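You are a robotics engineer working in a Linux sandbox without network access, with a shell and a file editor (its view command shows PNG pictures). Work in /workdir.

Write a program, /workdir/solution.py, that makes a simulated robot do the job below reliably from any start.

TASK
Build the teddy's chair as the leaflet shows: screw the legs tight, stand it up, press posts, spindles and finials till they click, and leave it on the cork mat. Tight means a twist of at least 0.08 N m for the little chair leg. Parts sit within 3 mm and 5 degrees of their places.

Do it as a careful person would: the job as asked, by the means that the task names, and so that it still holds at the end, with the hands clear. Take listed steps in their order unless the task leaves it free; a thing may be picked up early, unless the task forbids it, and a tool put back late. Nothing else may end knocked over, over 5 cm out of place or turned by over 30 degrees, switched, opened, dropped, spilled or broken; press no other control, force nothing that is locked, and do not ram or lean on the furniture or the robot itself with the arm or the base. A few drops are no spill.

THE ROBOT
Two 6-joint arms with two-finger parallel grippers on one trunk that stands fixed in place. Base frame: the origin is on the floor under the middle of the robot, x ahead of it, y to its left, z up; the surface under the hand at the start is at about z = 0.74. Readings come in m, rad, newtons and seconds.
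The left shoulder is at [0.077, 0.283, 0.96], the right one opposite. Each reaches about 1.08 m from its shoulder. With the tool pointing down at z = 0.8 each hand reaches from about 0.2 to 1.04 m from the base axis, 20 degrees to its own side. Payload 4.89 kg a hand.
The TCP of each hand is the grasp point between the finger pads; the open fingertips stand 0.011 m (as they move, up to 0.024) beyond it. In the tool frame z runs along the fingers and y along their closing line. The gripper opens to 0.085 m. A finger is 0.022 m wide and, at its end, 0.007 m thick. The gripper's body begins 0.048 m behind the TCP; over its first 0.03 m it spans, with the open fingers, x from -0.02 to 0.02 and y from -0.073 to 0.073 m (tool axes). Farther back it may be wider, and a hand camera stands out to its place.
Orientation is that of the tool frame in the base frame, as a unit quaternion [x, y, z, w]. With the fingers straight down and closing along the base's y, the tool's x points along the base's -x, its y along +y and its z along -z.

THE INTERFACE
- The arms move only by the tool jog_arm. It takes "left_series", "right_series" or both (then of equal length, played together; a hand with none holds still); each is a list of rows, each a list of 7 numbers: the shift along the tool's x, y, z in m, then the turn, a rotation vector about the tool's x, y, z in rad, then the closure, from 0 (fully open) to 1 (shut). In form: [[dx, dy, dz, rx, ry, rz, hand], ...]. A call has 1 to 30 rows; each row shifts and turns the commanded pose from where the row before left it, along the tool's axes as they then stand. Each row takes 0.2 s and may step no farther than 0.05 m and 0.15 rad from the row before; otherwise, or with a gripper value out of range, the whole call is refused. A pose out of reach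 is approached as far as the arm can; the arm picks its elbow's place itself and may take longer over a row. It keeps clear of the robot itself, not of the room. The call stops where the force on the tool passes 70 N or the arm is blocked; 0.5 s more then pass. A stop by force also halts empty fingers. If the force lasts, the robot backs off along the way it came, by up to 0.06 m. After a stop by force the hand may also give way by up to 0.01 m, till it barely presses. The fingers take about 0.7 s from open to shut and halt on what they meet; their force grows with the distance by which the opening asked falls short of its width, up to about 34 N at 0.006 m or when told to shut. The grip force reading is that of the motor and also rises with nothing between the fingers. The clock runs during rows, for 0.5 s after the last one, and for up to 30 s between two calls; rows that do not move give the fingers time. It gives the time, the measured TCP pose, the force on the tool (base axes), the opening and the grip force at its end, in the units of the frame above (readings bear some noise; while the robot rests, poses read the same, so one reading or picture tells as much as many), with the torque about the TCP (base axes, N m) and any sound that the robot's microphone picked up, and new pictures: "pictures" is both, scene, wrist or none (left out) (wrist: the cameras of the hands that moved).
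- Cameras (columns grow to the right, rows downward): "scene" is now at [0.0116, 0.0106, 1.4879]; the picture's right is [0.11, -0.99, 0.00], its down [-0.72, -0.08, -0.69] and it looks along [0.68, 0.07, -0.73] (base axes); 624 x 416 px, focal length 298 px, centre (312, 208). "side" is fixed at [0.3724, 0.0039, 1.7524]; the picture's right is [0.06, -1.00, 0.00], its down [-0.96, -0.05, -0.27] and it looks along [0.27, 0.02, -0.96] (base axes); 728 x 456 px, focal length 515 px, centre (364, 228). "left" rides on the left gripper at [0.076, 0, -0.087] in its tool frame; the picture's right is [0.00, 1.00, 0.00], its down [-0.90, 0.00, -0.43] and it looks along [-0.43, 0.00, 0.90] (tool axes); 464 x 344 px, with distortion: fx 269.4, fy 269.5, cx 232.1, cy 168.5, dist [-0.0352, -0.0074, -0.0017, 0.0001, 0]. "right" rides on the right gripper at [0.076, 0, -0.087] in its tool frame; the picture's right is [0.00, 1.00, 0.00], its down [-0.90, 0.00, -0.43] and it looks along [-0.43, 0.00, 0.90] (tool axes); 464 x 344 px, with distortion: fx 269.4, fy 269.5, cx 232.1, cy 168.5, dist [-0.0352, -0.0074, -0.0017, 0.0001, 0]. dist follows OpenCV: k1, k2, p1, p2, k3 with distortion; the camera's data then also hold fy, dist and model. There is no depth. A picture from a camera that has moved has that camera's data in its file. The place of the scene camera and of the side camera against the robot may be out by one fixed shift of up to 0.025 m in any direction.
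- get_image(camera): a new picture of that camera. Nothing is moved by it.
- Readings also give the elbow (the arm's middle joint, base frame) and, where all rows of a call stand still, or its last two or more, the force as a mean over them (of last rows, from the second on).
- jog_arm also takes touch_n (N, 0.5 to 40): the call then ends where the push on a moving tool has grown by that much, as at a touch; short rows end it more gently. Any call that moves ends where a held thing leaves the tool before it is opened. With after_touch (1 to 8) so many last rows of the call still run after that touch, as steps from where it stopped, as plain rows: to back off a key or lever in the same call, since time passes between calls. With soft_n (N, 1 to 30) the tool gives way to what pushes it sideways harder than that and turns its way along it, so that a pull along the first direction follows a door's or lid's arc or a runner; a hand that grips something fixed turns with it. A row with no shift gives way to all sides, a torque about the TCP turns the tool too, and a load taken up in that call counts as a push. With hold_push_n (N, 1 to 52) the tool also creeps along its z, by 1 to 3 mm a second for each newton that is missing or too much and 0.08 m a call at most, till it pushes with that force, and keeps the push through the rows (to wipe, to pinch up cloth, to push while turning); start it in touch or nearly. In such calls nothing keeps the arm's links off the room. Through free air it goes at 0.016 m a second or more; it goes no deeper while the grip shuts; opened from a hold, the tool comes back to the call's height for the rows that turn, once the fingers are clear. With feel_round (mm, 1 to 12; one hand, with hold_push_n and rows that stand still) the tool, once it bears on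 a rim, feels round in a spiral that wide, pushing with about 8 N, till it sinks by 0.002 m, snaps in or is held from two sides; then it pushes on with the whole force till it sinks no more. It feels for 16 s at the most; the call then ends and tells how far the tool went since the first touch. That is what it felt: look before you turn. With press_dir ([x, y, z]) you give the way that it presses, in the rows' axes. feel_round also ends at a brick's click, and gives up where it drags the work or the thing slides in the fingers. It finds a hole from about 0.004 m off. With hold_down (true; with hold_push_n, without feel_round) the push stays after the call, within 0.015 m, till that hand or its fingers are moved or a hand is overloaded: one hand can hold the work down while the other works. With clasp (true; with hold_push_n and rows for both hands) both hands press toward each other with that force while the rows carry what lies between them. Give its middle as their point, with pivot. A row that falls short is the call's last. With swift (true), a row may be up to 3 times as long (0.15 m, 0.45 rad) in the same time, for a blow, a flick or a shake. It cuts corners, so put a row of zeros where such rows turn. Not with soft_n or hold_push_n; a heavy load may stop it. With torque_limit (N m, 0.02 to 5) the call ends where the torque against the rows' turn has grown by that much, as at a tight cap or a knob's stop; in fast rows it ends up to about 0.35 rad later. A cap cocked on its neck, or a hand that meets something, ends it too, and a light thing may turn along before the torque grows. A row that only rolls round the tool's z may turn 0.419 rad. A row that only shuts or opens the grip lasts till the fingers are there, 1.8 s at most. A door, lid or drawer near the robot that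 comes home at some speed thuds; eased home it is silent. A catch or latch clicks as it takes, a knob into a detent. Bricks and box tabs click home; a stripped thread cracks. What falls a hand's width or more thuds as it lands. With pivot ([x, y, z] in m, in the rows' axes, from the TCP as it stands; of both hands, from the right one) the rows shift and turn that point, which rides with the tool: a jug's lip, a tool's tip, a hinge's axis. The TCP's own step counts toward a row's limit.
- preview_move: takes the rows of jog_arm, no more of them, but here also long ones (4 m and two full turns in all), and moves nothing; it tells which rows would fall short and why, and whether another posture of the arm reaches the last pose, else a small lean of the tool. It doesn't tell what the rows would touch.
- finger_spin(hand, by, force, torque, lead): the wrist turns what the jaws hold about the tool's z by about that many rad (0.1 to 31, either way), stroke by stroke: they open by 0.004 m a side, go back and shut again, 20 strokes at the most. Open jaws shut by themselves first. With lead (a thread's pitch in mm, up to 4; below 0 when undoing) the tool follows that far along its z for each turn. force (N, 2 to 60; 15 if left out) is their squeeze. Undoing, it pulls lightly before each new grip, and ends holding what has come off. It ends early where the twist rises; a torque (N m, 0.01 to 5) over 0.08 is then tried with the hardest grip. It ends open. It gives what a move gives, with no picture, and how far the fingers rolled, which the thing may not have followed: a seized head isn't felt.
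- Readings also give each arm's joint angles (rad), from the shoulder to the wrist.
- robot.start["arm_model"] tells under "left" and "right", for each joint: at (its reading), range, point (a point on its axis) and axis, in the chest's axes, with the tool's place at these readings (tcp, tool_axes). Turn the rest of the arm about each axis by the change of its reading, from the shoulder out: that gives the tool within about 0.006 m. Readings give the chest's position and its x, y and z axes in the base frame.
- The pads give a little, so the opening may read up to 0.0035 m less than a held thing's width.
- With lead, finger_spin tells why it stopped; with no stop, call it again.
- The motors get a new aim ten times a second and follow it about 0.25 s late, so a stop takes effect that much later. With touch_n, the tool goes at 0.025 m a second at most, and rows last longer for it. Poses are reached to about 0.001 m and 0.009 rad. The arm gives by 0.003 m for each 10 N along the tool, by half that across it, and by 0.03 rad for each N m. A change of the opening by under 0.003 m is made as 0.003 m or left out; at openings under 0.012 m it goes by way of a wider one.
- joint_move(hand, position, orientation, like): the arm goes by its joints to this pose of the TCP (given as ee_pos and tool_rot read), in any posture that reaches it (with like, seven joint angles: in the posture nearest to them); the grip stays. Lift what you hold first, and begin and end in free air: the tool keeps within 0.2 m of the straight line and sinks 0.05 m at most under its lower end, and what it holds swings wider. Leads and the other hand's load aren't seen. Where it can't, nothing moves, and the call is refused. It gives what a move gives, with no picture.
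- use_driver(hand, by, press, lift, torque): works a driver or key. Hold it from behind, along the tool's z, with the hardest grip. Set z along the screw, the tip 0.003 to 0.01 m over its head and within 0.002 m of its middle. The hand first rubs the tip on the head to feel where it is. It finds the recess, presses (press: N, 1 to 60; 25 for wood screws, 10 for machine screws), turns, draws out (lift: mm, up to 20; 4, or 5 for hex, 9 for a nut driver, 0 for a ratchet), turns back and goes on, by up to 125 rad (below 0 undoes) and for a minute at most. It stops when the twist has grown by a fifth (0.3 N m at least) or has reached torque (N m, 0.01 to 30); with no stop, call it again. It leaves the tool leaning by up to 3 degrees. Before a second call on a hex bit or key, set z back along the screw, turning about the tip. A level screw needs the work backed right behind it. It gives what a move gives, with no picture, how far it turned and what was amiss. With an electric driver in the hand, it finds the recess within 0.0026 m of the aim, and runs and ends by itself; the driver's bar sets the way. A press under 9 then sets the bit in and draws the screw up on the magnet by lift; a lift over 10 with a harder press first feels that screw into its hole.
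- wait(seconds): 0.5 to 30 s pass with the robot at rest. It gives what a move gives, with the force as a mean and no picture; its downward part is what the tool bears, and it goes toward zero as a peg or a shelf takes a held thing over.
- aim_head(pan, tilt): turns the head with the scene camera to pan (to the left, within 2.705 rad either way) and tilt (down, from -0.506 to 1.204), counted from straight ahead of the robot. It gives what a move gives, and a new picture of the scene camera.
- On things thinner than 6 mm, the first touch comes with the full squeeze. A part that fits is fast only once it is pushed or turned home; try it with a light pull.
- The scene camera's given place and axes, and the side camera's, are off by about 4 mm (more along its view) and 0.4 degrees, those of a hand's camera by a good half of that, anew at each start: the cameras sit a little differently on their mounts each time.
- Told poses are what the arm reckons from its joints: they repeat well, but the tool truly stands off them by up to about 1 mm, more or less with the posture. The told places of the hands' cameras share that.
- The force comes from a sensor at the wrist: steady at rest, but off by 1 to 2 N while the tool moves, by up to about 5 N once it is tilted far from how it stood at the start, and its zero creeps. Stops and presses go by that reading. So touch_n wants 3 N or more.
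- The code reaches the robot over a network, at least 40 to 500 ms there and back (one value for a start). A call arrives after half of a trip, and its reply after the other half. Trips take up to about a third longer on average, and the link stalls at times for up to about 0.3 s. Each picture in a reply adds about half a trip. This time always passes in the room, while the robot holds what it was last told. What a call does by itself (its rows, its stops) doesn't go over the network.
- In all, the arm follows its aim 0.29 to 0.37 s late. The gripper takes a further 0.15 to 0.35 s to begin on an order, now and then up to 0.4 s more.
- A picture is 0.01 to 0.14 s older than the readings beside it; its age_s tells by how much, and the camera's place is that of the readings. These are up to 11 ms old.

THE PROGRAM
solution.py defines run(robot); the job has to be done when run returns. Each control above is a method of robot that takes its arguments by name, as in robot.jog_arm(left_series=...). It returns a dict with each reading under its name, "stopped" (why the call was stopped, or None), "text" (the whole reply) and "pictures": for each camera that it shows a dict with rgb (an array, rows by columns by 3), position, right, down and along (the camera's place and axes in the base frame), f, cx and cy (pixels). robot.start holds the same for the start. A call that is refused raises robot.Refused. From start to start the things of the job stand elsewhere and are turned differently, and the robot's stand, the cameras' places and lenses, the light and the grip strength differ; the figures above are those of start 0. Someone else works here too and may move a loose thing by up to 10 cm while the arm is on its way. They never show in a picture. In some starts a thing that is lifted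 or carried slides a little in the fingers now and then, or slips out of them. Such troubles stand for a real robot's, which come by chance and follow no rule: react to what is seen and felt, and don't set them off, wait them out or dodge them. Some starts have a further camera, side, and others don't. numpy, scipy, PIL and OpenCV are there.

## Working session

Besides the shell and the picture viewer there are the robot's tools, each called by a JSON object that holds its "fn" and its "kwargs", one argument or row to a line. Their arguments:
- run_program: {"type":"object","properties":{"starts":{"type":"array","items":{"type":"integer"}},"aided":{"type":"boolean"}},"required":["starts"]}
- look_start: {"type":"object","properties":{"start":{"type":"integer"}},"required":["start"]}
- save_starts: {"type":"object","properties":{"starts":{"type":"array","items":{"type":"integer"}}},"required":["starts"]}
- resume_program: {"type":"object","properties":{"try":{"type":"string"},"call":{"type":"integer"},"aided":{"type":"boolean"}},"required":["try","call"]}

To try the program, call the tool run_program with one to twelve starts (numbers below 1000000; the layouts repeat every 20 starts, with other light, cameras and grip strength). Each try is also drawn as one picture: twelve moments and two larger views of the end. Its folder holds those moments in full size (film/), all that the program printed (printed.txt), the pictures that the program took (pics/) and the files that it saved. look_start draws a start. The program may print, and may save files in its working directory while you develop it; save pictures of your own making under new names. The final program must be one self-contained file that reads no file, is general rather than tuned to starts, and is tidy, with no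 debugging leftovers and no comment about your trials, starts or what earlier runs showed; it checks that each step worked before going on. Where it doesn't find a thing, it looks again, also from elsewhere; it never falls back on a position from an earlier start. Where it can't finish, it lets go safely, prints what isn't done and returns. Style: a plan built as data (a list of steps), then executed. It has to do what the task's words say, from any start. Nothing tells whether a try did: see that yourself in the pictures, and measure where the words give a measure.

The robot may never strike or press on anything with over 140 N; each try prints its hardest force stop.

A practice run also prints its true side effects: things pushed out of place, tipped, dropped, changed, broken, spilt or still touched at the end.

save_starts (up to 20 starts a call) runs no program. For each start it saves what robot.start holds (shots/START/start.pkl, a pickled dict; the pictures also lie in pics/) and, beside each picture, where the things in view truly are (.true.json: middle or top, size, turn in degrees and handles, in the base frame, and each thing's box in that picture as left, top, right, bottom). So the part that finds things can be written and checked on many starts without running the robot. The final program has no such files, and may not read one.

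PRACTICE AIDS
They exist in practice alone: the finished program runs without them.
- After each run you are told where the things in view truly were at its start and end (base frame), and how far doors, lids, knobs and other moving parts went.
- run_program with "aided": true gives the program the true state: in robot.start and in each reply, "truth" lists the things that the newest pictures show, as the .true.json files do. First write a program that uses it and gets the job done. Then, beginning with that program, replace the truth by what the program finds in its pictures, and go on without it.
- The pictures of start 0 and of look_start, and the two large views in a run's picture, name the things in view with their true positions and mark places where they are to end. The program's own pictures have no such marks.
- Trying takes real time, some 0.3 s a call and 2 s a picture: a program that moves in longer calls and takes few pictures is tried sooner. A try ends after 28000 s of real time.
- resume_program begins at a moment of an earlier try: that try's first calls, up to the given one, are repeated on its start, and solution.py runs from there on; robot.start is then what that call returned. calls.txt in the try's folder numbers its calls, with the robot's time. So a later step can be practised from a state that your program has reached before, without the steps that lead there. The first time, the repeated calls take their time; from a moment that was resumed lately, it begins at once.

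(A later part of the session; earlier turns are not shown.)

```bash
cd /workdir; cat dev/p7_fitting.py dev/p8_job.py
```

```text
# ---------------------------------------------------------------- fitting a part

STROKE, SLOW_STROKE = 2.8, 1.3
THREAD_TURN, FREE_TURN, THREAD_DEPTH = 25.1, 24.3, 4 * MM
TIGHT_TWIST = 0.13
SNAP_DEPTH = 2 * MM


class Fitter(Handler):
    """Puts parts on the chair."""

    def tool_at_home(self, part):
        return self.seat @ part.home @ self.arms[part.hand].held.inverse()

    def follow_load(self, arm, view):
        """Sees how the part now sits in the fingers."""
        kind, frame = arm.load.kind, view.tool @ arm.held
        if kind is LEG:
            fit = fit_outline([view], Model.of(LEG_COLLAR_SHAPE), frame, SHIFT, (2.5, 1.5, 1))
            log("collar", fit.share, (fit.frame.origin - frame.origin) / MM)
            frame = fit.frame if fit.share > 0.5 else frame
        elif not kind.round:
            model = Model.of(kind.shape)
            frame, _ = search_outline([view], model, [frame], grid(24 * MM, 0, 0, step=MM) @ frame.axes.T)
            fit = fit_outline([view], model, frame, (0, 1, 4, 5), (3, 1.5, 1))
            log("held", round(fit.share, 2), fit.shares, arm.held.origin / MM, (view.tool @ arm.held).local(fit.frame.origin) / MM, fit.frame.angle_to(frame))
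            check(fit.share > 0.45, f"the {kind.name} does not sit well in the hand")
            if kind is ARMREST:
                frame = fit_outline([view], Model.of(kind.shape, groups=slice(2, 4)), fit.frame, SHIFT, (1, 0.8)).frame
            else:
                slide = (view.tool @ arm.held).local(fit.frame.origin) * [1, 0, 0]
                frame = view.tool @ arm.held @ Frame(slide * (abs(slide[0]) > 1.5 * MM))
        arm.held = view.tool.inverse() @ frame
        truth(arm)

    def bring(self, part):
        """Holds the part a little over its place, with both freshly seen; gives the force in free air."""
        arm, kind = self.arms[part.hand], part.kind
        for _ in range(2):
            self.carry(arm, arm.within_reach(self.tool_at_home(part).raised(kind.lead + kind.slack)))
            view = arm.look()
            if self.follow_seat(arm, view):
                break
        else:
            raise Trouble("the seat is not seen well enough")
        self.follow_load(arm, view)
        free, above = arm.reading("force")[2], self.tool_at_home(part).raised(kind.lead + 5 * MM)
        arm.move(arm.within_reach(above.raised(kind.slack - 8 * MM)), pace=0.02)
        if not arm.creep_to(above, touch=4, pace=2.5 * MM):
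            arm.settle(above, arm.held.origin, 0.35 * MM if kind is LEG else 0.6 * MM, tries=8)
        return free

    def set_in(self, part, rest):
        """Brings the part and lowers it until it rests about so high over its place, or clicks."""
        arm, clicks = self.arms[part.hand], self.body.clicks
        free = self.bring(part)
        home = self.tool_at_home(part).origin[2]

        def is_in():
            return self.body.clicks > clicks or touched and arm.tool.origin[2] < home + rest + 2.5 * MM

        touched = arm.reading("force")[2] > free + 4 or arm.lower_to(home - 3 * MM)
        log("touch", touched, (arm.tool.origin - self.tool_at_home(part).origin) / MM)
        if arm.misses and touched and not is_in() and arm.tool.origin[2] < home + part.kind.lead + 3 * MM:
            arm.play([arm.row()] * 6, hold_push_n=8, feel_round=3)
            log("felt", (arm.tool.origin - self.tool_at_home(part).origin) / MM)
        if not is_in():
            self.gauge(part)
            raise Trouble(f"the {part.kind.name} did not go in")
        return free

    def gauge(self, part):
        """Touches down beside the part's place, to feel how far it sticks out of the fingers."""
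        arm, kind = self.arms[part.hand], part.kind
        home = self.tool_at_home(part)
        if kind.round:
            aside = self.seat.axes @ unit(part.home.origin * ([0, -1, 0] if kind is FINIAL else [-1, -1, 0]))
            contact = home.origin[2] - kind.shape.bottom
        else:
            aside, contact = (self.seat @ part.home).axes[:, 0], home.origin[2] + kind.lead
        arm.slide(UP * (max(contact - arm.tool.origin[2], 0) + 20 * MM), 4 * MM)
        arm.slide(aside * 14 * MM, 6 * MM)
        if arm.lower_to(home.origin[2] - 12 * MM):
            slide = arm.tool.origin[2] - contact
            log("gauge", slide / MM)
            if abs(slide) > 1.5 * MM:
                arm.held = arm.held.raised(slide)

    def take_by_leg(self, arm, leg, yaw):
        """Grips a leg of the upturned chair, with the tool so turned against the seat."""
        grip = Frame(leg.home(LEG.grip.origin), pointing_down(yaw))
        arm.aim_opening(45 * MM)
        view = self.look_from(arm, arm.within_reach((self.seat @ grip).raised(85 * MM)))
        check(self.follow_seat(arm, view), "the seat has moved")
        arm.move((self.seat @ grip).raised(70 * MM), pace=0.025)
        check(not arm.creep_to(self.seat @ grip, touch=6), "something is in the way of a leg")
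        arm.settle(self.seat @ grip)
        return abs(arm.grip(0) - LEG.width) < 2.5 * MM

    def screw_in(self, part):
        """Turns a leg in, stroke by stroke and the last of it slowly, until the twist stops the hand."""
        self.fetch(part)
        arm = self.arms[part.hand]
        if part.fitted:
            held = self.take_by_leg(arm, part, 0)
        else:
            self.set_in(part, THREAD_DEPTH)
            part.fitted, part.turned, arm.load, held = True, 0.0, None, True
        home = self.seat @ part.home @ LEG.grip
        for _ in range(10):
            if not held:
                part.stray, part.fitted, part.lost = self.frame_of(part), False, True
                raise Trouble("a leg did not stay in its hole")
            start = arm.roll
            fast = np.clip(FREE_TURN - part.turned, 0, abs(STROKE - start))
            slow = min(abs(STROKE - start) - fast, SLOW_STROKE)
            stopped = arm.play(arm.rolling(fast) + arm.rolling(slow, 0.08), hold_push_n=9,
                               torque_limit=TIGHT_TWIST)["stopped"]
            part.turned += arm.roll - start
            log("turned", round(part.turned, 2), (arm.tool.origin - home.origin) / MM, arm.reading("ft_torque"), stopped)
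            if stopped and arm.tool.origin[2] < home.origin[2] + 2 * MM:
                if part.turned > FREE_TURN + 0.5 or not fast:
                    return self.let_go(arm, part)
                part.turned = max(part.turned, FREE_TURN)
            arm.grip(30 * MM)
            arm.play([arm.row()] + arm.rolling(-STROKE - arm.roll))
            rise = THREAD_DEPTH * max(0, 1 - part.turned / THREAD_TURN)
            arm.settle(Frame(home.origin + UP * rise, pointing_down(arm.tool.yaw)))
            held = abs(arm.grip(0) - LEG.width) < 2.5 * MM
        raise Trouble("a leg did not come tight")

    def press_in(self, part):
        """Presses the part until it clicks: by the grip, then with shut fingers on its top."""
        self.fetch(part)
        arm, clicks = self.arms[part.hand], self.body.clicks
        if not part.fitted:
            free = self.set_in(part, SNAP_DEPTH)
            self.press(arm, (13, 21), clicks, free)
            part.fitted = True
            self.let_go(arm, part)
        if self.body.clicks == clicks:
            top = part.home @ part.kind.grip.at_height(part.kind.shape.top + FINGER_REACH)
            arm.aim_opening(40 * MM)
            view = self.look_from(arm, arm.within_reach((self.seat @ top).raised(16 * MM)))
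            check(self.follow_seat(arm, view), "the chair has moved")
            top = self.seat @ top
            arm.grip(0)
            arm.move(top.raised(8 * MM))
            arm.settle(top.raised(8 * MM))
            free = arm.reading("force")[2]
            if not arm.lower_to(top.origin[2] - 4 * MM):
                part.stray, part.fitted, part.lost = self.frame_of(part), False, True
                raise Trouble(f"the {part.kind.name} is not in its place")
            self.press(arm, (25, 33, 42, 52), clicks, free)
            arm.slide(UP * 20 * MM, 10 * MM)
        check(self.body.clicks > clicks, f"the {part.kind.name} did not click")

    def press(self, arm, forces, clicks, free):
        for force in forces:
            if self.body.clicks > clicks:
                break
            arm.push(force)
            log("push", force, arm.tool.origin / MM, arm.reading("force"))
        arm.ease_off(free)

    def thread_on(self, part):
        """Lowers an armrest over its back post, aiming through its hole, and onto its arm post."""
        self.fetch(part)
        if part.fitted:
            return
        arm = self.arms[part.hand]
        self.bring(part)
        post = self.seat @ part.home @ Frame(BIG_HOLE - UP * ARMREST_HEIGHT)

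        def over(height, aside=(0, 0)):
            return post @ Frame([*aside, height] - BIG_HOLE) @ arm.held.inverse()

        def height():
            return post.local(arm.tool(hole))[2]

        hole = arm.held(BIG_HOLE)
        arm.lower_to(over(140 * MM).origin[2], touch=3)
        view = arm.look()
        self.follow_load(arm, view)
        hole = arm.held(BIG_HOLE)
        peg = Model.of(POST_HEAD_SHAPE, [(ARMREST_SHAPE, view.tool @ arm.held)])
        fit = fit_outline([view], peg, post, SHIFT, (1.5, 1, 0.8))
        log("peg", round(fit.share, 2), post.local(fit.frame.origin) / MM)
        if fit.share > 0.6 and post.distance_to(fit.frame) < 1.5 * MM:
            post = fit.frame
        arm.lower_to(over(RAIL_HEIGHT + 3 * MM).origin[2], touch=3)
        angles = np.radians(np.arange(0, 360, 60))
        for aside in [(0, 0), (0, 0), *0.6 * MM * np.c_[np.cos(angles), np.sin(angles)]]:
            arm.settle(over(RAIL_HEIGHT + 2.5 * MM, aside), hole, 0.25 * MM, tries=10)
            free, blocked = arm.upward_force(), False
            while height() > RAIL_HEIGHT - 2.5 * MM and not blocked:
                blocked = arm.upward_force(0.8 * MM) - free > 1.2
                trace("step", post.local(arm.tool(hole)) / MM)
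            log("thread", post.local(arm.tool(hole)) / MM, blocked)
            if not blocked:
                break
            arm.slide(UP * 2.5 * MM, 3 * MM)
        for _ in range(0 if blocked else 3):
            arm.lower_to(over(ARMREST_HEIGHT - 3 * MM).origin[2], touch=3, pace=2 * MM)
            log("down", post.local(arm.tool(hole)) / MM, arm.reading("force")[2] - free)
            if height() < ARMREST_HEIGHT + 2 * MM:
                break
        else:
            self.gauge(part)
            raise Trouble("an armrest did not go down onto its posts")
        self.press(arm, (8,), self.body.clicks, free)
        part.fitted = True
        self.let_go(arm, part)

    def lay_on(self, part):
        """Sets the top rail onto the posts and spindles."""
        self.fetch(part)
        if part.fitted:
            return
        arm = self.arms[part.hand]
        free = self.set_in(part, 0.0)
        self.press(arm, (10,), self.body.clicks, free)
        part.fitted = True
        self.let_go(arm, part)


# ---------------------------------------------------------------- moving the whole chair

ELBOW_UP = [0.0, 0.0, 0.0, 1.8, 1.8, 1.57, 0.0]
HAND_LEVEL = [0.0, 0.0, 0.0, 2.0, 0.4, -1.57, 1.57]
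LEVEL_STATION = np.array([0.55, 0.35, PARKING_HEIGHT])
SEAT_EDGE = mm(45, 0, -9)


class Job(Fitter):
    """Moves and turns the chair, looks it over, and puts things right after trouble."""

    def draw_near(self):
        """Brings the seat nearer where the left arm could not work at all of its holes."""
        arm, place = self.left, self.seat
        far = min(self.parts[:4], key=lambda leg: arm.spare_reach(place(leg.home.origin)))
        hover = place @ far.home @ LEG.grip.raised(LEG.lead + 25 * MM)
        shift = arm.within_reach(hover, 12 * MM).origin - hover.origin
        if np.linalg.norm(shift) < 3 * MM:
            return
        check(self.take_by_leg(arm, self.parts[0], 40), "the hand did not get a good hold of a leg")
        self.carry_chair(arm, self.seat.shifted(shift), 8 * MM)
        self.release_chair(arm)

    def standing_place(self):
        """Where on the mat both arms reach the standing chair, its back toward the robot."""
        shifts = grid(60 * MM, 60 * MM, 0, step=5 * MM)
        places = []
        for yaw in range(145, 190, 5):
            chair = Frame.level(self.mat.origin + UP * (LEG_SHAPE.top + SEAT_THICKNESS), yaw)
            spare = np.min([self.arms[part.hand].spare_reach(
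                chair(part.home.origin) + UP * (part.kind.hold + part.kind.lead + 22 * MM) + shifts)
                for part in self.parts[4:]], axis=0)
            merit = self.border(chair, shifts) + 3 * np.minimum(spare - 14 * MM, 0) - abs(yaw - 165) * 0.2 * MM
            places.append((merit.max(), chair.shifted(shifts[np.argmax(merit)])))
        return max(places, key=lambda place: place[0])[1]

    def lift_by_leg(self, hanging):
        """The right hand takes the upturned chair by a front leg and brings it to this frame."""
        arm, options = self.right, []
        for leg, side, change in itertools.product(self.parts[0:3:2], (90, -90), (0, -360)):
            yaw = np.degrees(np.arctan2(*leg.home.origin[1::-1])) + side
            change += (hanging.yaw - self.seat.yaw) % 360
            grip = Frame(leg.home(LEG.grip.origin), pointing_down(yaw))
            start, end = (arm.posture(seat @ grip) for seat in (self.seat, hanging))
            twists = start.twist, start.twist + change + wrap(end.twist - start.twist - change)
            options.append((np.abs(twists).max() + 180 * (min(start.spare, end.spare) < 10 * MM), leg, yaw, change))
        _, leg, yaw, change = min(options, key=lambda option: option[0])
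        log("hang", yaw, change)
        check(self.take_by_leg(arm, leg, yaw), "the hand did not get a good hold of a leg")
        self.left.swing_to(Frame(LEVEL_STATION, pointing_down(-20, 90) @ turn("z", 90)), HAND_LEVEL)
        self.lift_chair(arm, 30 * MM)
        start = self.seat.at_height(hanging.origin[2])
        arm.move(*[Frame.level(start.origin + share * (hanging.origin - start.origin), start.yaw + share * change)
                   @ arm.held.inverse() for share in np.linspace(0, 1, 7)], pace=0.025)

    def stand_up(self):
        """The right hand lifts the chair by a leg; the left takes the seat's edge and turns it over."""
        left, right = self.left, self.right
        if not self.standing:
            chair = self.place = self.standing_place()
            hanging = chair.at_height(0.88)
            self.lift_by_leg(hanging)
            edge = Frame(hanging(SEAT_EDGE), pointing_down(chair.yaw - 180, 90) @ turn("z", 90))
            left.aim_opening(60 * MM)
            left.move(edge.backed(0.1).at_height(PARKING_HEIGHT), edge.backed(0.1))
            check(not right.is_empty, "the right hand lost the chair")
            left.move(edge, pace=0.02)
            check(abs(left.grip(0) - SEAT_THICKNESS) < 2.5 * MM, "the left hand did not get hold of the seat")
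            log("grip", left.opening, left.reading("force"), right.reading("force")); truth()
            left.has_chair, left.held, right.has_chair = True, edge.inverse() @ hanging @ OTHER_FACE, False
            right.grip(45 * MM)
            right.back_off(80 * MM)
            self.park(right)
            left.move(edge.at_height(0.93), pace=0.02)
            left.play([left.row(spin=(0, 0, np.pi / 20))] * 20)
            log("rolled", left.opening); truth()
            above = (chair @ left.held.inverse()).raised(10 * MM)
            left.move(above, pace=0.02)
            left.settle(above, tolerance=MM)
            self.standing = True
            self.lower_chair(left, chair)
            self.release_chair(left)
            self.swing_upright(left)
        self.find_seat(right)

    def swing_upright(self, arm):
        """Brings the level hand back to its usual posture."""
        rolled = 90 * np.sign(arm.tool.axes[2, 1] * (pointing_down(0, 90) @ turn("z", 90))[2, 1])
        arm.move(arm.tool.at_height(max(PARKING_HEIGHT, self.skyline() + 0.1)),
                 Frame(LEVEL_STATION, pointing_down(-20, 90) @ turn("z", rolled)))
        arm.swing_to(Frame([0.5, 0.5, PARKING_HEIGHT], pointing_down()), ELBOW_UP)

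    def inspect(self):
        """Sees that the chair stands in its place on the mat, and takes the hands clear."""
        self.follow_seat(self.left, self.view_seat(self.left))
        if not self.is_in_place():
            self.put_chair_back()
            self.follow_seat(self.left, self.view_seat(self.left))
        self.park(self.left)
        truth()
        check(self.border(self.seat)[0] > 0, "the chair does not stand on the mat")

    def recover(self):
        """Takes stock after trouble and gets the hands clear; a chair held at rest stays held."""
        for arm in sorted(self.arms.values(), key=lambda arm: bool(arm.load or arm.has_chair)):
            arm.rest()
            arm.misses += 1
            if arm.load and arm.is_empty:
                arm.load.stray, arm.load.lost, arm.load = self.frame_of(arm.load), True, None
            if arm.has_chair:
                chair = arm.tool @ arm.held
                if self.standing and not (arm.is_empty or arm.is_flipped) and chair.distance_to(self.seat) < 8 * MM:
                    continue
                self.seat = Frame.level(chair.origin, chair.yaw).at_height(self.seat.origin[2])
                if not arm.is_empty:
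                    arm.lower_to(TABLE, pace=3 * MM)
                arm.has_chair = False
            self.withdraw(arm)

    def withdraw(self, arm):
        if not arm.load and arm.closure > 0.99:
            arm.grip(arm.opening + 14 * MM)
        if arm.is_flipped:
            arm.back_off(90 * MM)
            self.swing_upright(arm)
        elif not arm.load and arm.tool.tilt < 170:
            arm.back_off(70 * MM)
        if self.seat and self.clear_height(arm) > arm.tool.origin[2]:
            arm.move(arm.tool.raised(20 * MM), arm.within_reach(arm.tool.at_height(self.clear_height(arm))), pace=0.015)

    def stand_down(self):
        """Puts down whatever the hands have, and takes them clear."""
        for arm in self.arms.values():
            if arm.load:
                self.lay_aside(arm)
        if self.chair_holder():
            self.put_chair_back()
        for arm in self.arms.values():
            self.park(arm)


# ---------------------------------------------------------------- the plan

Step = namedtuple("Step", "name action arguments")
ATTEMPTS = 10


def make_plan(job):
    ways = {LEG: ("screw in", job.screw_in), ARMREST: ("put on", job.thread_on), RAIL: ("put on", job.lay_on)}
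    fitting = []
    for number, part in enumerate(job.parts, 1):
        verb, action = ways.get(part.kind, ("press in", job.press_in))
        fitting.append(Step(f"{verb} part {number} ({part.kind.name})", action, (part,)))
    return [
        Step("find the mat and the trays", job.survey, ()),
        Step("set up the right camera", job.calibrate, ("right",)),
        Step("find the right tray", job.find_tray, ("right",)),
        Step("set up the left camera", job.calibrate, ("left",)),
        Step("find the left tray", job.find_tray, ("left",)),
        fitting[0],
        Step("bring the seat within reach", job.draw_near, ()),
        *fitting[1:4],
        Step("stand the chair up", job.stand_up, ()),
        *fitting[4:],
        Step("look the chair over", job.inspect, ()),
    ]


def carry_out(job, step, troubled=False):
    """Tries the step until it has worked; tells whether it did."""
    for arm in job.arms.values():
        arm.dead_ends = []
    for _ in range(ATTEMPTS):
        try:
            if troubled:
                job.recover()
            step.action(*step.arguments)
            return True
        except Trouble as trouble:
            troubled = True
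            print(f"{step.name}: {trouble}")
            log("TROUBLE"); truth(wide=True)
    return False


def run(robot):
    job = Job(robot)
    plan = make_plan(job)
    for index, step in enumerate(plan):
        if not carry_out(job, step):
            carry_out(job, Step("let go", job.stand_down, ()), troubled=True)
            print("Not done:", "; ".join(step.name for step in plan[index:]))
            return
    print("The chair is built and stands on the mat.")
```

```bash
cd /workdir; cat dev/p1_vision.py
```

```text
"""Builds the teddy's chair with two arms, guided by the hand cameras and the wrist sensors."""

import itertools
import re
from collections import namedtuple
from functools import cached_property, lru_cache

import cv2
import numpy as np
from scipy.ndimage import gaussian_filter1d, map_coordinates
from scipy.optimize import least_squares
from scipy.spatial.distance import cdist
from scipy.spatial.transform import Rotation, Slerp

MM = 0.001
UP = np.array([0.0, 0.0, 1.0])


class Trouble(Exception):
    """A step did not work."""


def check(condition, complaint):
    if not condition:
        raise Trouble(complaint)


# ---------------------------------------------------------------- geometry

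def turn(axis, degrees):
    return Rotation.from_euler(axis, degrees, degrees=True).as_matrix()


def unit(vectors):
    return vectors / np.linalg.norm(vectors, axis=-1, keepdims=True)


def mm(*values):
    return np.array(values, float) * MM


def wrap(degrees, period=360.0):
    return (degrees + period / 2) % period - period / 2


class Frame:
    """A place and a set of axes; calling it takes local points to the outer frame."""

    def __init__(self, origin=(0.0, 0.0, 0.0), axes=np.eye(3)):
        self.origin = np.array(origin, float)
        self.axes = np.array(axes, float)

    @classmethod
    def level(cls, origin, yaw=0.0):
        return cls(origin, turn("z", yaw))

    def __call__(self, points):
        return np.asarray(points, float) @ self.axes.T + self.origin

    def __matmul__(self, other):
        return Frame(self(other.origin), self.axes @ other.axes)

    def local(self, points):
        return (np.asarray(points, float) - self.origin) @ self.axes

    def inverse(self):
        return Frame(-self.origin @ self.axes, self.axes.T)

    def shifted(self, shift):
        return Frame(self.origin + shift, self.axes)

    def raised(self, height):
        return self.shifted(UP * height)

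    def at_height(self, z):
        return self.raised(z - self.origin[2])

    def turned(self, axis, degrees):
        return Frame(self.origin, self.axes @ turn(axis, degrees))

    def backed(self, distance):
        return self.shifted(-distance * self.axes[:, 2])

    def angle_to(self, other):
        return np.degrees(Rotation.from_matrix(self.axes.T @ other.axes).magnitude())

    def distance_to(self, other):
        return np.linalg.norm(self.origin - other.origin)

    @property
    def yaw(self):
        return np.degrees(np.arctan2(-self.axes[0, 1], self.axes[1, 1]))

    @property
    def tilt(self):
        return np.degrees(np.arccos(np.clip(self.axes[2, 2], -1, 1)))


def pointing_down(yaw=0.0, pitch=0.0):
    """Tool axes with the camera looking toward yaw and the fingers swung that way by pitch."""
    return turn("z", yaw) @ turn("y", 180 - pitch)


# ---------------------------------------------------------------- pictures

CAMERA_PLACE = mm(76, 0, -87)
CAMERA_AXES = np.array([[0, 1, 0], [-0.90254, 0, -0.43061], [-0.43061, 0, 0.90254]]).T
GAZE = turn("y", -19.5) @ UP
RED = np.array([1.0, 0.0, 0.0])
WARM = np.array([1.0, 0.0, -1.0])


def outlook(point, yaw, pitch, distance):
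    """The tool's frame from which its camera sees the point at this distance, clear of the fingers."""
    axes = pointing_down(yaw, pitch)
    return Frame(point - axes @ (CAMERA_PLACE + distance * GAZE), axes)


class View:
    """A picture with its camera. A hand camera's view also knows the tool and its opening."""

    def __init__(self, picture, tool=None, mount=None, opening=None):
        self.rgb = np.asarray(picture["rgb"], np.float32)
        self.focal = np.array([picture["f"], picture.get("fy", picture["f"])])
        self.centre = np.array([picture["cx"], picture["cy"]])
        self.lens = np.array(picture.get("dist", np.zeros(5)), float)
        axes = np.array([picture[key] for key in ("right", "down", "along")], float).T
        self.camera = Frame(picture["position"], Rotation.from_matrix(axes).as_matrix())
        self.tool, self.opening = None, opening
        if tool is not None:
            self.tool = Frame(tool.origin, self.camera.axes @ CAMERA_AXES.T)
            self.camera = self.tool @ mount

    def project(self, points, camera=None):
        local = (camera or self.camera).local(points)
        depth = np.maximum(local[..., 2], 1e-6)
        x, y = np.clip(local[..., 0] / depth, -2, 2), np.clip(local[..., 1] / depth, -2, 2)
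        k1, k2, p1, p2, k3 = self.lens
        square = x * x + y * y
        gain = 1 + np.minimum(square, 2) * (k1 + np.minimum(square, 2) * (k2 + k3))
        bent = np.stack([x * gain + 2 * p1 * x * y + p2 * (square + 2 * x * x),
                         y * gain + p1 * (square + 2 * y * y) + 2 * p2 * x * y], axis=-1)
        return self.centre + self.focal * bent

    def colours(self, points):
        pixels = self.project(points)
        where = [pixels[..., 1], pixels[..., 0]]
        return np.stack([map_coordinates(self.rgb[..., c], where, order=1, mode="nearest")
                         for c in range(3)], axis=-1)

    def shows(self, points, margin=2):
        """Whether the points lie in the picture and are not behind the fingers."""
        pixels = self.project(points)
        size = np.array(self.rgb.shape[1::-1]) - 1
        seen = np.all((pixels >= margin) & (pixels <= size - margin), axis=-1)
        if self.tool is None:
            return seen
        eye = self.tool.local(self.camera.origin)
        ray = self.tool.local(points) - eye
        for face in mm(13, 0, -13):
            share = (face - eye[0]) / np.minimum(ray[..., 0], -1e-6)
            side = np.abs(eye[1] + share * ray[..., 1]) - self.opening / 2
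            back = 27 * MM - (eye[2] + share * ray[..., 2])
            seen &= ~((share < 1) & (back > 0) & (side > -2 * MM) & (side < 12 * MM + 0.7 * back))
        return seen

    def rays(self, pixels):
        matrix = np.array([[self.focal[0], 0, self.centre[0]], [0, self.focal[1], self.centre[1]], [0, 0, 1]])
        flat = cv2.undistortPoints(np.array(pixels, float).reshape(-1, 1, 2), matrix, self.lens)[:, 0]
        return unit(np.c_[flat, np.ones(len(flat))] @ self.camera.axes.T).reshape(*np.shape(pixels)[:-1], 3)

    @cached_property
    def all_rays(self):
        return self.rays(np.stack(np.indices(self.rgb.shape[:2])[::-1], axis=-1))

    @cached_property
    def clear(self):
        """For each pixel, whether it shows the room and not the fingers."""
        return self.shows(self.camera.origin + 0.3 * self.all_rays)

    @cached_property
    def edges(self):
        """For each pixel a complex number: up to 1 at a clear edge, at twice its normal's angle."""
        logs = cv2.GaussianBlur(np.log(self.rgb + 16), (0, 0), 0.8)
        slope = np.gradient(logs, axis=1) + 1j * np.gradient(logs, axis=0)
        field = np.sum(slope ** 2, axis=-1) / (np.sum(np.abs(slope) ** 2, axis=-1) + 0.03 ** 2) * self.clear
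        real, imaginary = (cv2.GaussianBlur(part, (0, 0), 0.7) for part in (field.real, field.imag))
        return real + 1j * imaginary

    def read(self, image, pixels):
        """The image's values at these pixels, or at its border where they lie beyond."""
        columns, rows = np.moveaxis(np.clip(np.rint(pixels), 0, np.array(image.shape[1::-1]) - 1).astype(int), -1, 0)
        return image[rows, columns]

    def pixel_size(self, points):
        return np.linalg.norm(points - self.camera.origin, axis=-1) / self.focal[0]


class Map:
    """A view redrawn from straight above, true to scale in the plane of its centre."""

    def __init__(self, view, centre, half, cell):
        self.cell = cell
        counts = np.round(np.broadcast_to(half, 2) / cell).astype(int)
        x, y = np.mgrid[-counts[0]:counts[0] + 1, -counts[1]:counts[1] + 1] * cell
        self.points = centre + np.stack([x, y, np.zeros_like(x)], axis=-1)
        self.rgb = view.colours(self.points)
        self.seen = view.shows(self.points)


def tints(rgb):
    """Blue and green against red, on a log scale: shade hardly changes them."""
    logs = np.log(rgb + 6.0)
    return logs[..., 2] - logs[..., 0], logs[..., 1] - logs[..., 0]


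def match_rectangle(chart, mask, size):
    """The level frame of the rectangle that best covers the mask, and the share it fills."""
    image = np.where(chart.seen, np.where(mask, 1.0, -1.0), 0.0).astype(np.float32)
    reach = int((np.hypot(*size) / 2 + 20 * MM) / chart.cell)
    x, y = np.mgrid[-reach:reach + 1, -reach:reach + 1] * chart.cell
    best = (-np.inf, None)
    for yaw in np.arange(-90, 90, 3.0):
        cos, sin = np.cos(np.radians(yaw)), np.sin(np.radians(yaw))
        outside = np.maximum(np.abs(x * cos + y * sin) - size[0] / 2,
                             np.abs(y * cos - x * sin) - size[1] / 2)
        inner, rim = outside < 0, (outside >= 0) & (outside < 15 * MM)
        kernel = (inner / inner.sum() - 0.5 * rim / rim.sum()).astype(np.float32)
        score = cv2.filter2D(image, -1, kernel, borderType=cv2.BORDER_CONSTANT)
        peak = np.unravel_index(np.argmax(score), score.shape)
        if score[peak] > best[0]:
            best = (score[peak], Frame.level(chart.points[peak], yaw))
    return best[1], (best[0] + 0.5) / 2


# ---------------------------------------------------------------- shapes

# Points on an outline. The key is the colour mix that drops on the outer side; without a key
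# any change of colour counts.
Edges = namedtuple("Edges", "points tangents outward key")


def only(edges, keep):
    return Edges(*(column[keep] for column in edges[:3]), edges.key)


def placed_edges(shape, frame, eye):
    return [Edges(frame(edges.points), edges.tangents @ frame.axes.T, edges.outward @ frame.axes.T, edges.key)
            for edges in shape.edges(frame.local(eye))]


def box_distance(first, second):
    """The signed distance from a rectangle, given how far points lie beyond two of its sides."""
    return np.hypot(np.maximum(first, 0), np.maximum(second, 0)) + np.minimum(np.maximum(first, second), 0)


class Board:
    """A flat piece. Corners are x, y, radius, anticlockwise; holes and bores are x, y, radius.

    Holes show as dark spots, while the room is seen through bores. Pegs are shapes with frames.
    """

    def __init__(self, corners, bottom, top, holes=(), bores=(), pegs=(), key=None, spacing=4 * MM):
        self.bottom, self.top = bottom, top
        self.centre = UP * (bottom + top) / 2
        self.half = np.r_[corners[:, :2].max(axis=0), (top - bottom) / 2]
        self.rounding = corners[:2, 2]
        self.holes, self.bores, self.pegs, self.key = holes, bores, pegs, key
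        middles = corners[:, :2] - np.sign(corners[:, :2]) * corners[:, 2:]
        rim = []
        for k, radius in enumerate(corners[:, 2]):
            start = np.arctan2(*np.sign(corners[k, 1::-1])) - np.pi / 4
            for angle in np.arange(start, start + np.pi / 2, spacing / radius):
                normal = np.array([np.cos(angle), np.sin(angle)])
                rim.append([*middles[k] + radius * normal, top, *normal, 0])
            normal = np.array([-np.sin(start), np.cos(start)])
            first, last = (middles[n % 4] + corners[n % 4, 2] * normal for n in (k, k + 1))
            for share in np.arange(0, 1, spacing / np.linalg.norm(last - first)):
                rim.append([*first + share * (last - first), top, *normal, 0])
        self.rim, self.normals = np.split(np.array(rim), 2, axis=1)
        self.side = self.rim[self.normals[:, 1] > 1e-6][:, :2].T
        self.side = self.side[:, np.argsort(self.side[0])]

    @staticmethod
    def ring(x, y, radius, z, key):
        angles = np.linspace(0, 2 * np.pi, int(6 * radius / MM), endpoint=False)
        radial = np.c_[np.cos(angles), np.sin(angles), np.zeros(len(angles))]
        return Edges([x, y, z] + radius * radial, np.cross(UP, radial), -radial, key)

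    def edges(self, eye):
        points = self.rim.copy()
        points[np.sum((eye - points) * self.normals, axis=1) > 0, 2] = self.bottom
        found = [Edges(points, np.cross(UP, self.normals), self.normals, self.key)]
        found += [self.ring(*hole, self.top, RED) for hole in self.holes]
        for bore in self.bores:
            upper, lower = (self.ring(*bore, z, None) for z in (self.top, self.bottom))
            found.append(only(upper, np.sum((eye - upper.points) * upper.outward, axis=1) < 0))
            found.append(lower)
        for peg in self.pegs:
            found += placed_edges(*peg, eye)
        return found

    def distance(self, points):
        excess = np.abs(points - self.centre) - self.half
        radius = np.where(points[..., 0] > 0, *self.rounding)
        return box_distance(box_distance(excess[..., 0] + radius, excess[..., 1] + radius) - radius, excess[..., 2])

    def holds(self, points, margin):
        x, y, z = np.moveaxis(points, -1, 0)
        inside = (np.abs(y) < np.interp(x, *self.side, -1, -1) + margin)
        inside &= (z > self.bottom - margin) & (z < self.top + margin)
        for across, along, bore in self.bores:
            inside &= np.hypot(x - across, y - along) > bore - margin
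        return inside


class Lathe:
    """A turned piece. The profile lists height and radius from the bottom up."""

    def __init__(self, profile, spacing=2.5 * MM):
        self.heights, self.radii = np.transpose(profile)
        self.bottom, self.top, self.spacing = self.heights[0], self.heights[-1], spacing
        self.centre = UP * (self.bottom + self.top) / 2
        self.half = np.array([self.radii.max(), self.radii.max(), (self.top - self.bottom) / 2])
        path = np.array([[self.bottom, 0], *profile, [self.top, 0]])
        along = np.r_[0, np.cumsum(np.linalg.norm(np.diff(path, axis=0), axis=1))]
        fine = np.arange(0, along[-1], 0.02 * MM)
        z, r = (gaussian_filter1d(np.interp(fine, along, column), 20) for column in path.T)
        lean = np.arctan2(-np.gradient(r), np.gradient(z))
        effort = (0.7 * fine + 30 * MM * np.r_[0, np.cumsum(np.abs(np.diff(lean)))]) / spacing
        picks = np.searchsorted(effort, np.arange(1, effort[-1] - 1))
        self.path = z[picks], r[picks], lean[picks]

    def edges(self, eye):
        z, r, lean = self.path
        cosine = (r + np.tan(lean) * (z - eye[2])) / np.hypot(*eye[:2])
        k = np.tile(np.flatnonzero(np.abs(cosine) < 1), 2)
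        angle = np.arctan2(eye[1], eye[0]) + np.arccos(cosine[k]) * np.repeat([1, -1], len(k) // 2)
        radial = np.c_[np.cos(angle), np.sin(angle), np.zeros(len(k))]
        points = r[k, None] * radial + z[k, None] * UP
        outward = np.cos(lean[k, None]) * radial + np.sin(lean[k, None]) * UP
        spread = np.unique(np.round(points / self.spacing), axis=0, return_index=True)[1]
        return [only(Edges(points, np.cross(outward, unit(points - eye)), outward, None), spread)]

    def distance(self, points):
        return box_distance(np.hypot(points[..., 0], points[..., 1]) - self.half[0],
                            np.abs(points[..., 2] - self.centre[2]) - self.half[2])

    def holds(self, points, margin):
        radius = np.interp(points[..., 2], self.heights, self.radii + margin, 0, 0)
        return np.hypot(points[..., 0], points[..., 1]) < radius


class Model:
    """Shapes at their frames, and blinds: solids in the base frame that hide what lies behind them."""

    SIGHT = np.r_[mm(*np.arange(-14, 14, 0.7)), mm(*np.arange(14, 240, 3))]

    def __init__(self, members, blinds=(), groups=slice(None)):
        self.members, self.blinds, self.groups = list(members), list(blinds), groups

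    @classmethod
    def of(cls, shape, blinds=(), groups=slice(None)):
        return cls([(shape, Frame())], blinds, groups)

    def outline(self, frame, eye):
        """The Edges, in the model's frame, that are seen from eye when it stands at this frame."""
        eye, solids = frame.local(eye), self.members + [(shape, frame.inverse() @ at) for shape, at in self.blinds]
        return [only(edges, ~self.hidden(edges, eye, solids, own)) for own, member in enumerate(self.members)
                for edges in placed_edges(*member, eye)[self.groups]]

    def hidden(self, edges, eye, solids, own):
        starts, rays = edges.points + 0.4 * MM * edges.outward, unit(eye - edges.points)
        hidden = np.zeros(len(starts), bool)
        for k, (shape, frame) in enumerate(solids):
            behind = k == own and isinstance(shape, Lathe)
            sight = self.SIGHT if behind else self.SIGHT[self.SIGHT > 0]
            near = meets(shape, frame.local(starts), rays @ frame.axes, 2 * MM)
            lines = frame.local(starts[near])[:, None] + sight[:, None] * (rays[near] @ frame.axes)[:, None]
            hidden[near] |= shape.holds(lines, 0.0 if k == own else 0.6 * MM).any(axis=1)
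        return hidden


def box_corners(shape, frame, margin=0.0):
    return frame(shape.centre + np.array(list(itertools.product((-1, 1), repeat=3))) * (shape.half + margin))


def meets(shape, starts, rays, margin=0.0):
    """Whether rays from these starts pass through the box round the shape."""
    rays = np.where(np.abs(rays) < 1e-9, 1e-9, rays)
    middle, half = (shape.centre - starts) / rays, (shape.half + margin) / np.abs(rays)
    return np.maximum((middle - half).max(axis=-1), 0) < (middle + half).min(axis=-1)


def in_sight(solids, points, eye, margin=0.0):
    """Whether none of the solids stands between eye and the points."""
    rays = eye - points
    return ~np.any([meets(shape, frame.local(points), rays @ frame.axes, margin) for shape, frame in solids], axis=0)


def clearance(solids, points, radii=0.0):
    """The least room between balls about the points and the solids, which are shapes with frames."""
    return min((np.min(shape.distance(frame.local(points)) - radii) for shape, frame in solids), default=1.0)


def lift_needed(solids, points, radii):
    """For each row of points, how far balls about them must rise to pass over the solids."""
    lifts = []
    for shape, frame in solids:
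        heights = box_corners(shape, frame)[:, 2]
        levels = [heights.mean()] if frame.tilt < 5 else np.linspace(heights.min(), heights.max(), 5)
        beside = np.min([shape.distance(frame.local(points * [1, 1, 0] + UP * level)) for level in levels], axis=0)
        lifts.append(np.where(beside < radii, heights.max() + radii - points[..., 2], -np.inf))
    return np.max(lifts, axis=(0, 2))


# ---------------------------------------------------------------- finding shapes in pictures

Fit = namedtuple("Fit", "frame share shares")
SHIFT = (0, 1)
LEVEL = (0, 1, 5)
FLOATING = (0, 1, 2, 5)


def grid(*spans, step):
    """All shifts up to the given spans along x, y and z."""
    lines = [np.arange(-int(span / step), int(span / step) + 1) * step for span in spans]
    return np.stack(np.meshgrid(*lines), axis=-1).reshape(-1, 3)


def rate_outline(views, model, frame, shifts):
    """For each shift of the frame, how well the outline runs along edges of the views: 0 to 1."""
    total = 0.0
    for view in views:
        edges = model.outline(frame, view.camera.origin)
        points = frame(np.concatenate([e.points for e in edges]))
        tangents = np.concatenate([e.tangents for e in edges]) @ frame.axes.T
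        run = (view.project(points + MM * tangents) - view.project(points)) @ [1, 1j]
        wanted = np.exp(-2j * np.angle(run)) / max(len(run), 1)
        total -= np.concatenate([(view.read(view.edges, view.project(points + batch[:, None])) @ wanted).real
                                 for batch in np.array_split(shifts, 1 + len(shifts) // 50)])
    return total / len(views)


def search_outline(views, model, frames, shifts):
    """The best of the frames with the best of the shifts, and its rating."""
    ratings = np.array([rate_outline(views, model, frame, shifts) for frame in frames])
    k, n = np.unravel_index(np.argmax(ratings), ratings.shape)
    return frames[k].shifted(shifts[n]), ratings[k, n]


def find_level(views, model, guess, span, turning, free=LEVEL):
    """Fits a thing that stands level within span and turning (degrees) of the guess."""
    frames = [guess @ Frame.level((0, 0, 0), yaw) for yaw in np.arange(-(turning // 2), turning // 2 + 1) * 2]
    frame, _ = search_outline(views, model, frames, grid(span, span, 0, step=max(1.5 * MM, span / 40)))
    return fit_outline(views, model, frame, free if turning else SHIFT, reaches=(3, 2, 1.2))


def measure_edges(view, frame, edges, reach):
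    """For each edge point: its place, the way across it, and the offset and strength found."""
    points = frame(edges.points)
    across = unit(np.cross(points - view.camera.origin, edges.tangents @ frame.axes.T))
    across *= np.sign(np.sum(across * (edges.outward @ frame.axes.T), axis=1))[:, None]
    pixel = view.pixel_size(points)
    count = int(np.ceil(3 * reach / view.pixel_size(frame.origin))) + 2
    step = (reach / (count - 2))
    line = points[:, None] + np.arange(-count - 4, count + 5)[:, None] * step * across[:, None]
    slope = -gaussian_filter1d(view.colours(line), 1.5, axis=1, order=1)[:, 4:-4]
    slope = np.linalg.norm(slope, axis=-1) if edges.key is None else slope @ edges.key
    peak = 1 + np.argmax(slope[:, 1:-1], axis=1)
    low, mid, high = (slope[np.arange(len(peak)), peak + k] for k in (-1, 0, 1))
    bend = np.minimum(low - 2 * mid + high, -1e-6)
    offset = (peak - count + np.clip((low - high) / (2 * bend), -1, 1)) * step
    strength = np.where((mid >= low) & (mid >= high), mid * pixel / step, 0)
    seen = view.shows(line[:, count + 4 + np.array([-4, 0, 4])]).all(axis=1)
    return points, across, offset, strength, pixel, seen


def fit_outline(views, model, frame, free=LEVEL, reaches=(4, 2, 1.2), faint=3.0):
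    """Moves frame along and about the free axes (0-2, 3-5) until the model lies on edges."""
    free = list(free)
    for reach in mm(*reaches):
        found = [(k, measure_edges(view, frame, edges, reach)) for view in views
                 for k, edges in enumerate(model.outline(frame, view.camera.origin))]
        group = np.concatenate([np.full(len(m[0]), k) for k, m in found])
        points, across, offset, strength, pixel, seen = (
            np.concatenate(column) for column in zip(*(m for _, m in found)))
        usable = seen & (strength > faint)
        motion = np.c_[across, np.cross(points - frame.origin, across)]
        motion = np.c_[motion[:, :3] @ frame.axes, motion[:, 3:] @ frame.axes][:, free]
        swell = np.eye(found[-1][0] + 1)[group]
        design, wanted = np.c_[motion, swell] / pixel[:, None], offset / pixel
        prior = np.diag([1 / (10 * MM) if axis < 3 else 1 / 0.1 for axis in free]
                        + [1 / (0.15 * MM)] * swell.shape[1])
        change = np.zeros(design.shape[1])
        for width in np.geomspace(max(reach / np.median(pixel), 0.6), 0.4, 8):
            weight = usable / (1 + ((wanted - design @ change) / width) ** 2) ** 2
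            normal = design.T @ (design * weight[:, None]) + prior ** 2
            change = np.linalg.solve(normal, design.T @ (weight * wanted))
        twist = np.zeros(6)
        twist[free] = change[:len(free)]
        frame = frame @ Frame(twist[:3], Rotation.from_rotvec(twist[3:]).as_matrix())
    good = usable & (np.abs(wanted - design @ change) < 0.8)
    shares = (good @ swell) / np.maximum(seen @ swell, 0.5 * swell.sum(axis=0) + 0.1)
    return Fit(frame, good.sum() / max(seen.sum(), 0.3 * len(seen), 1), shares)
```

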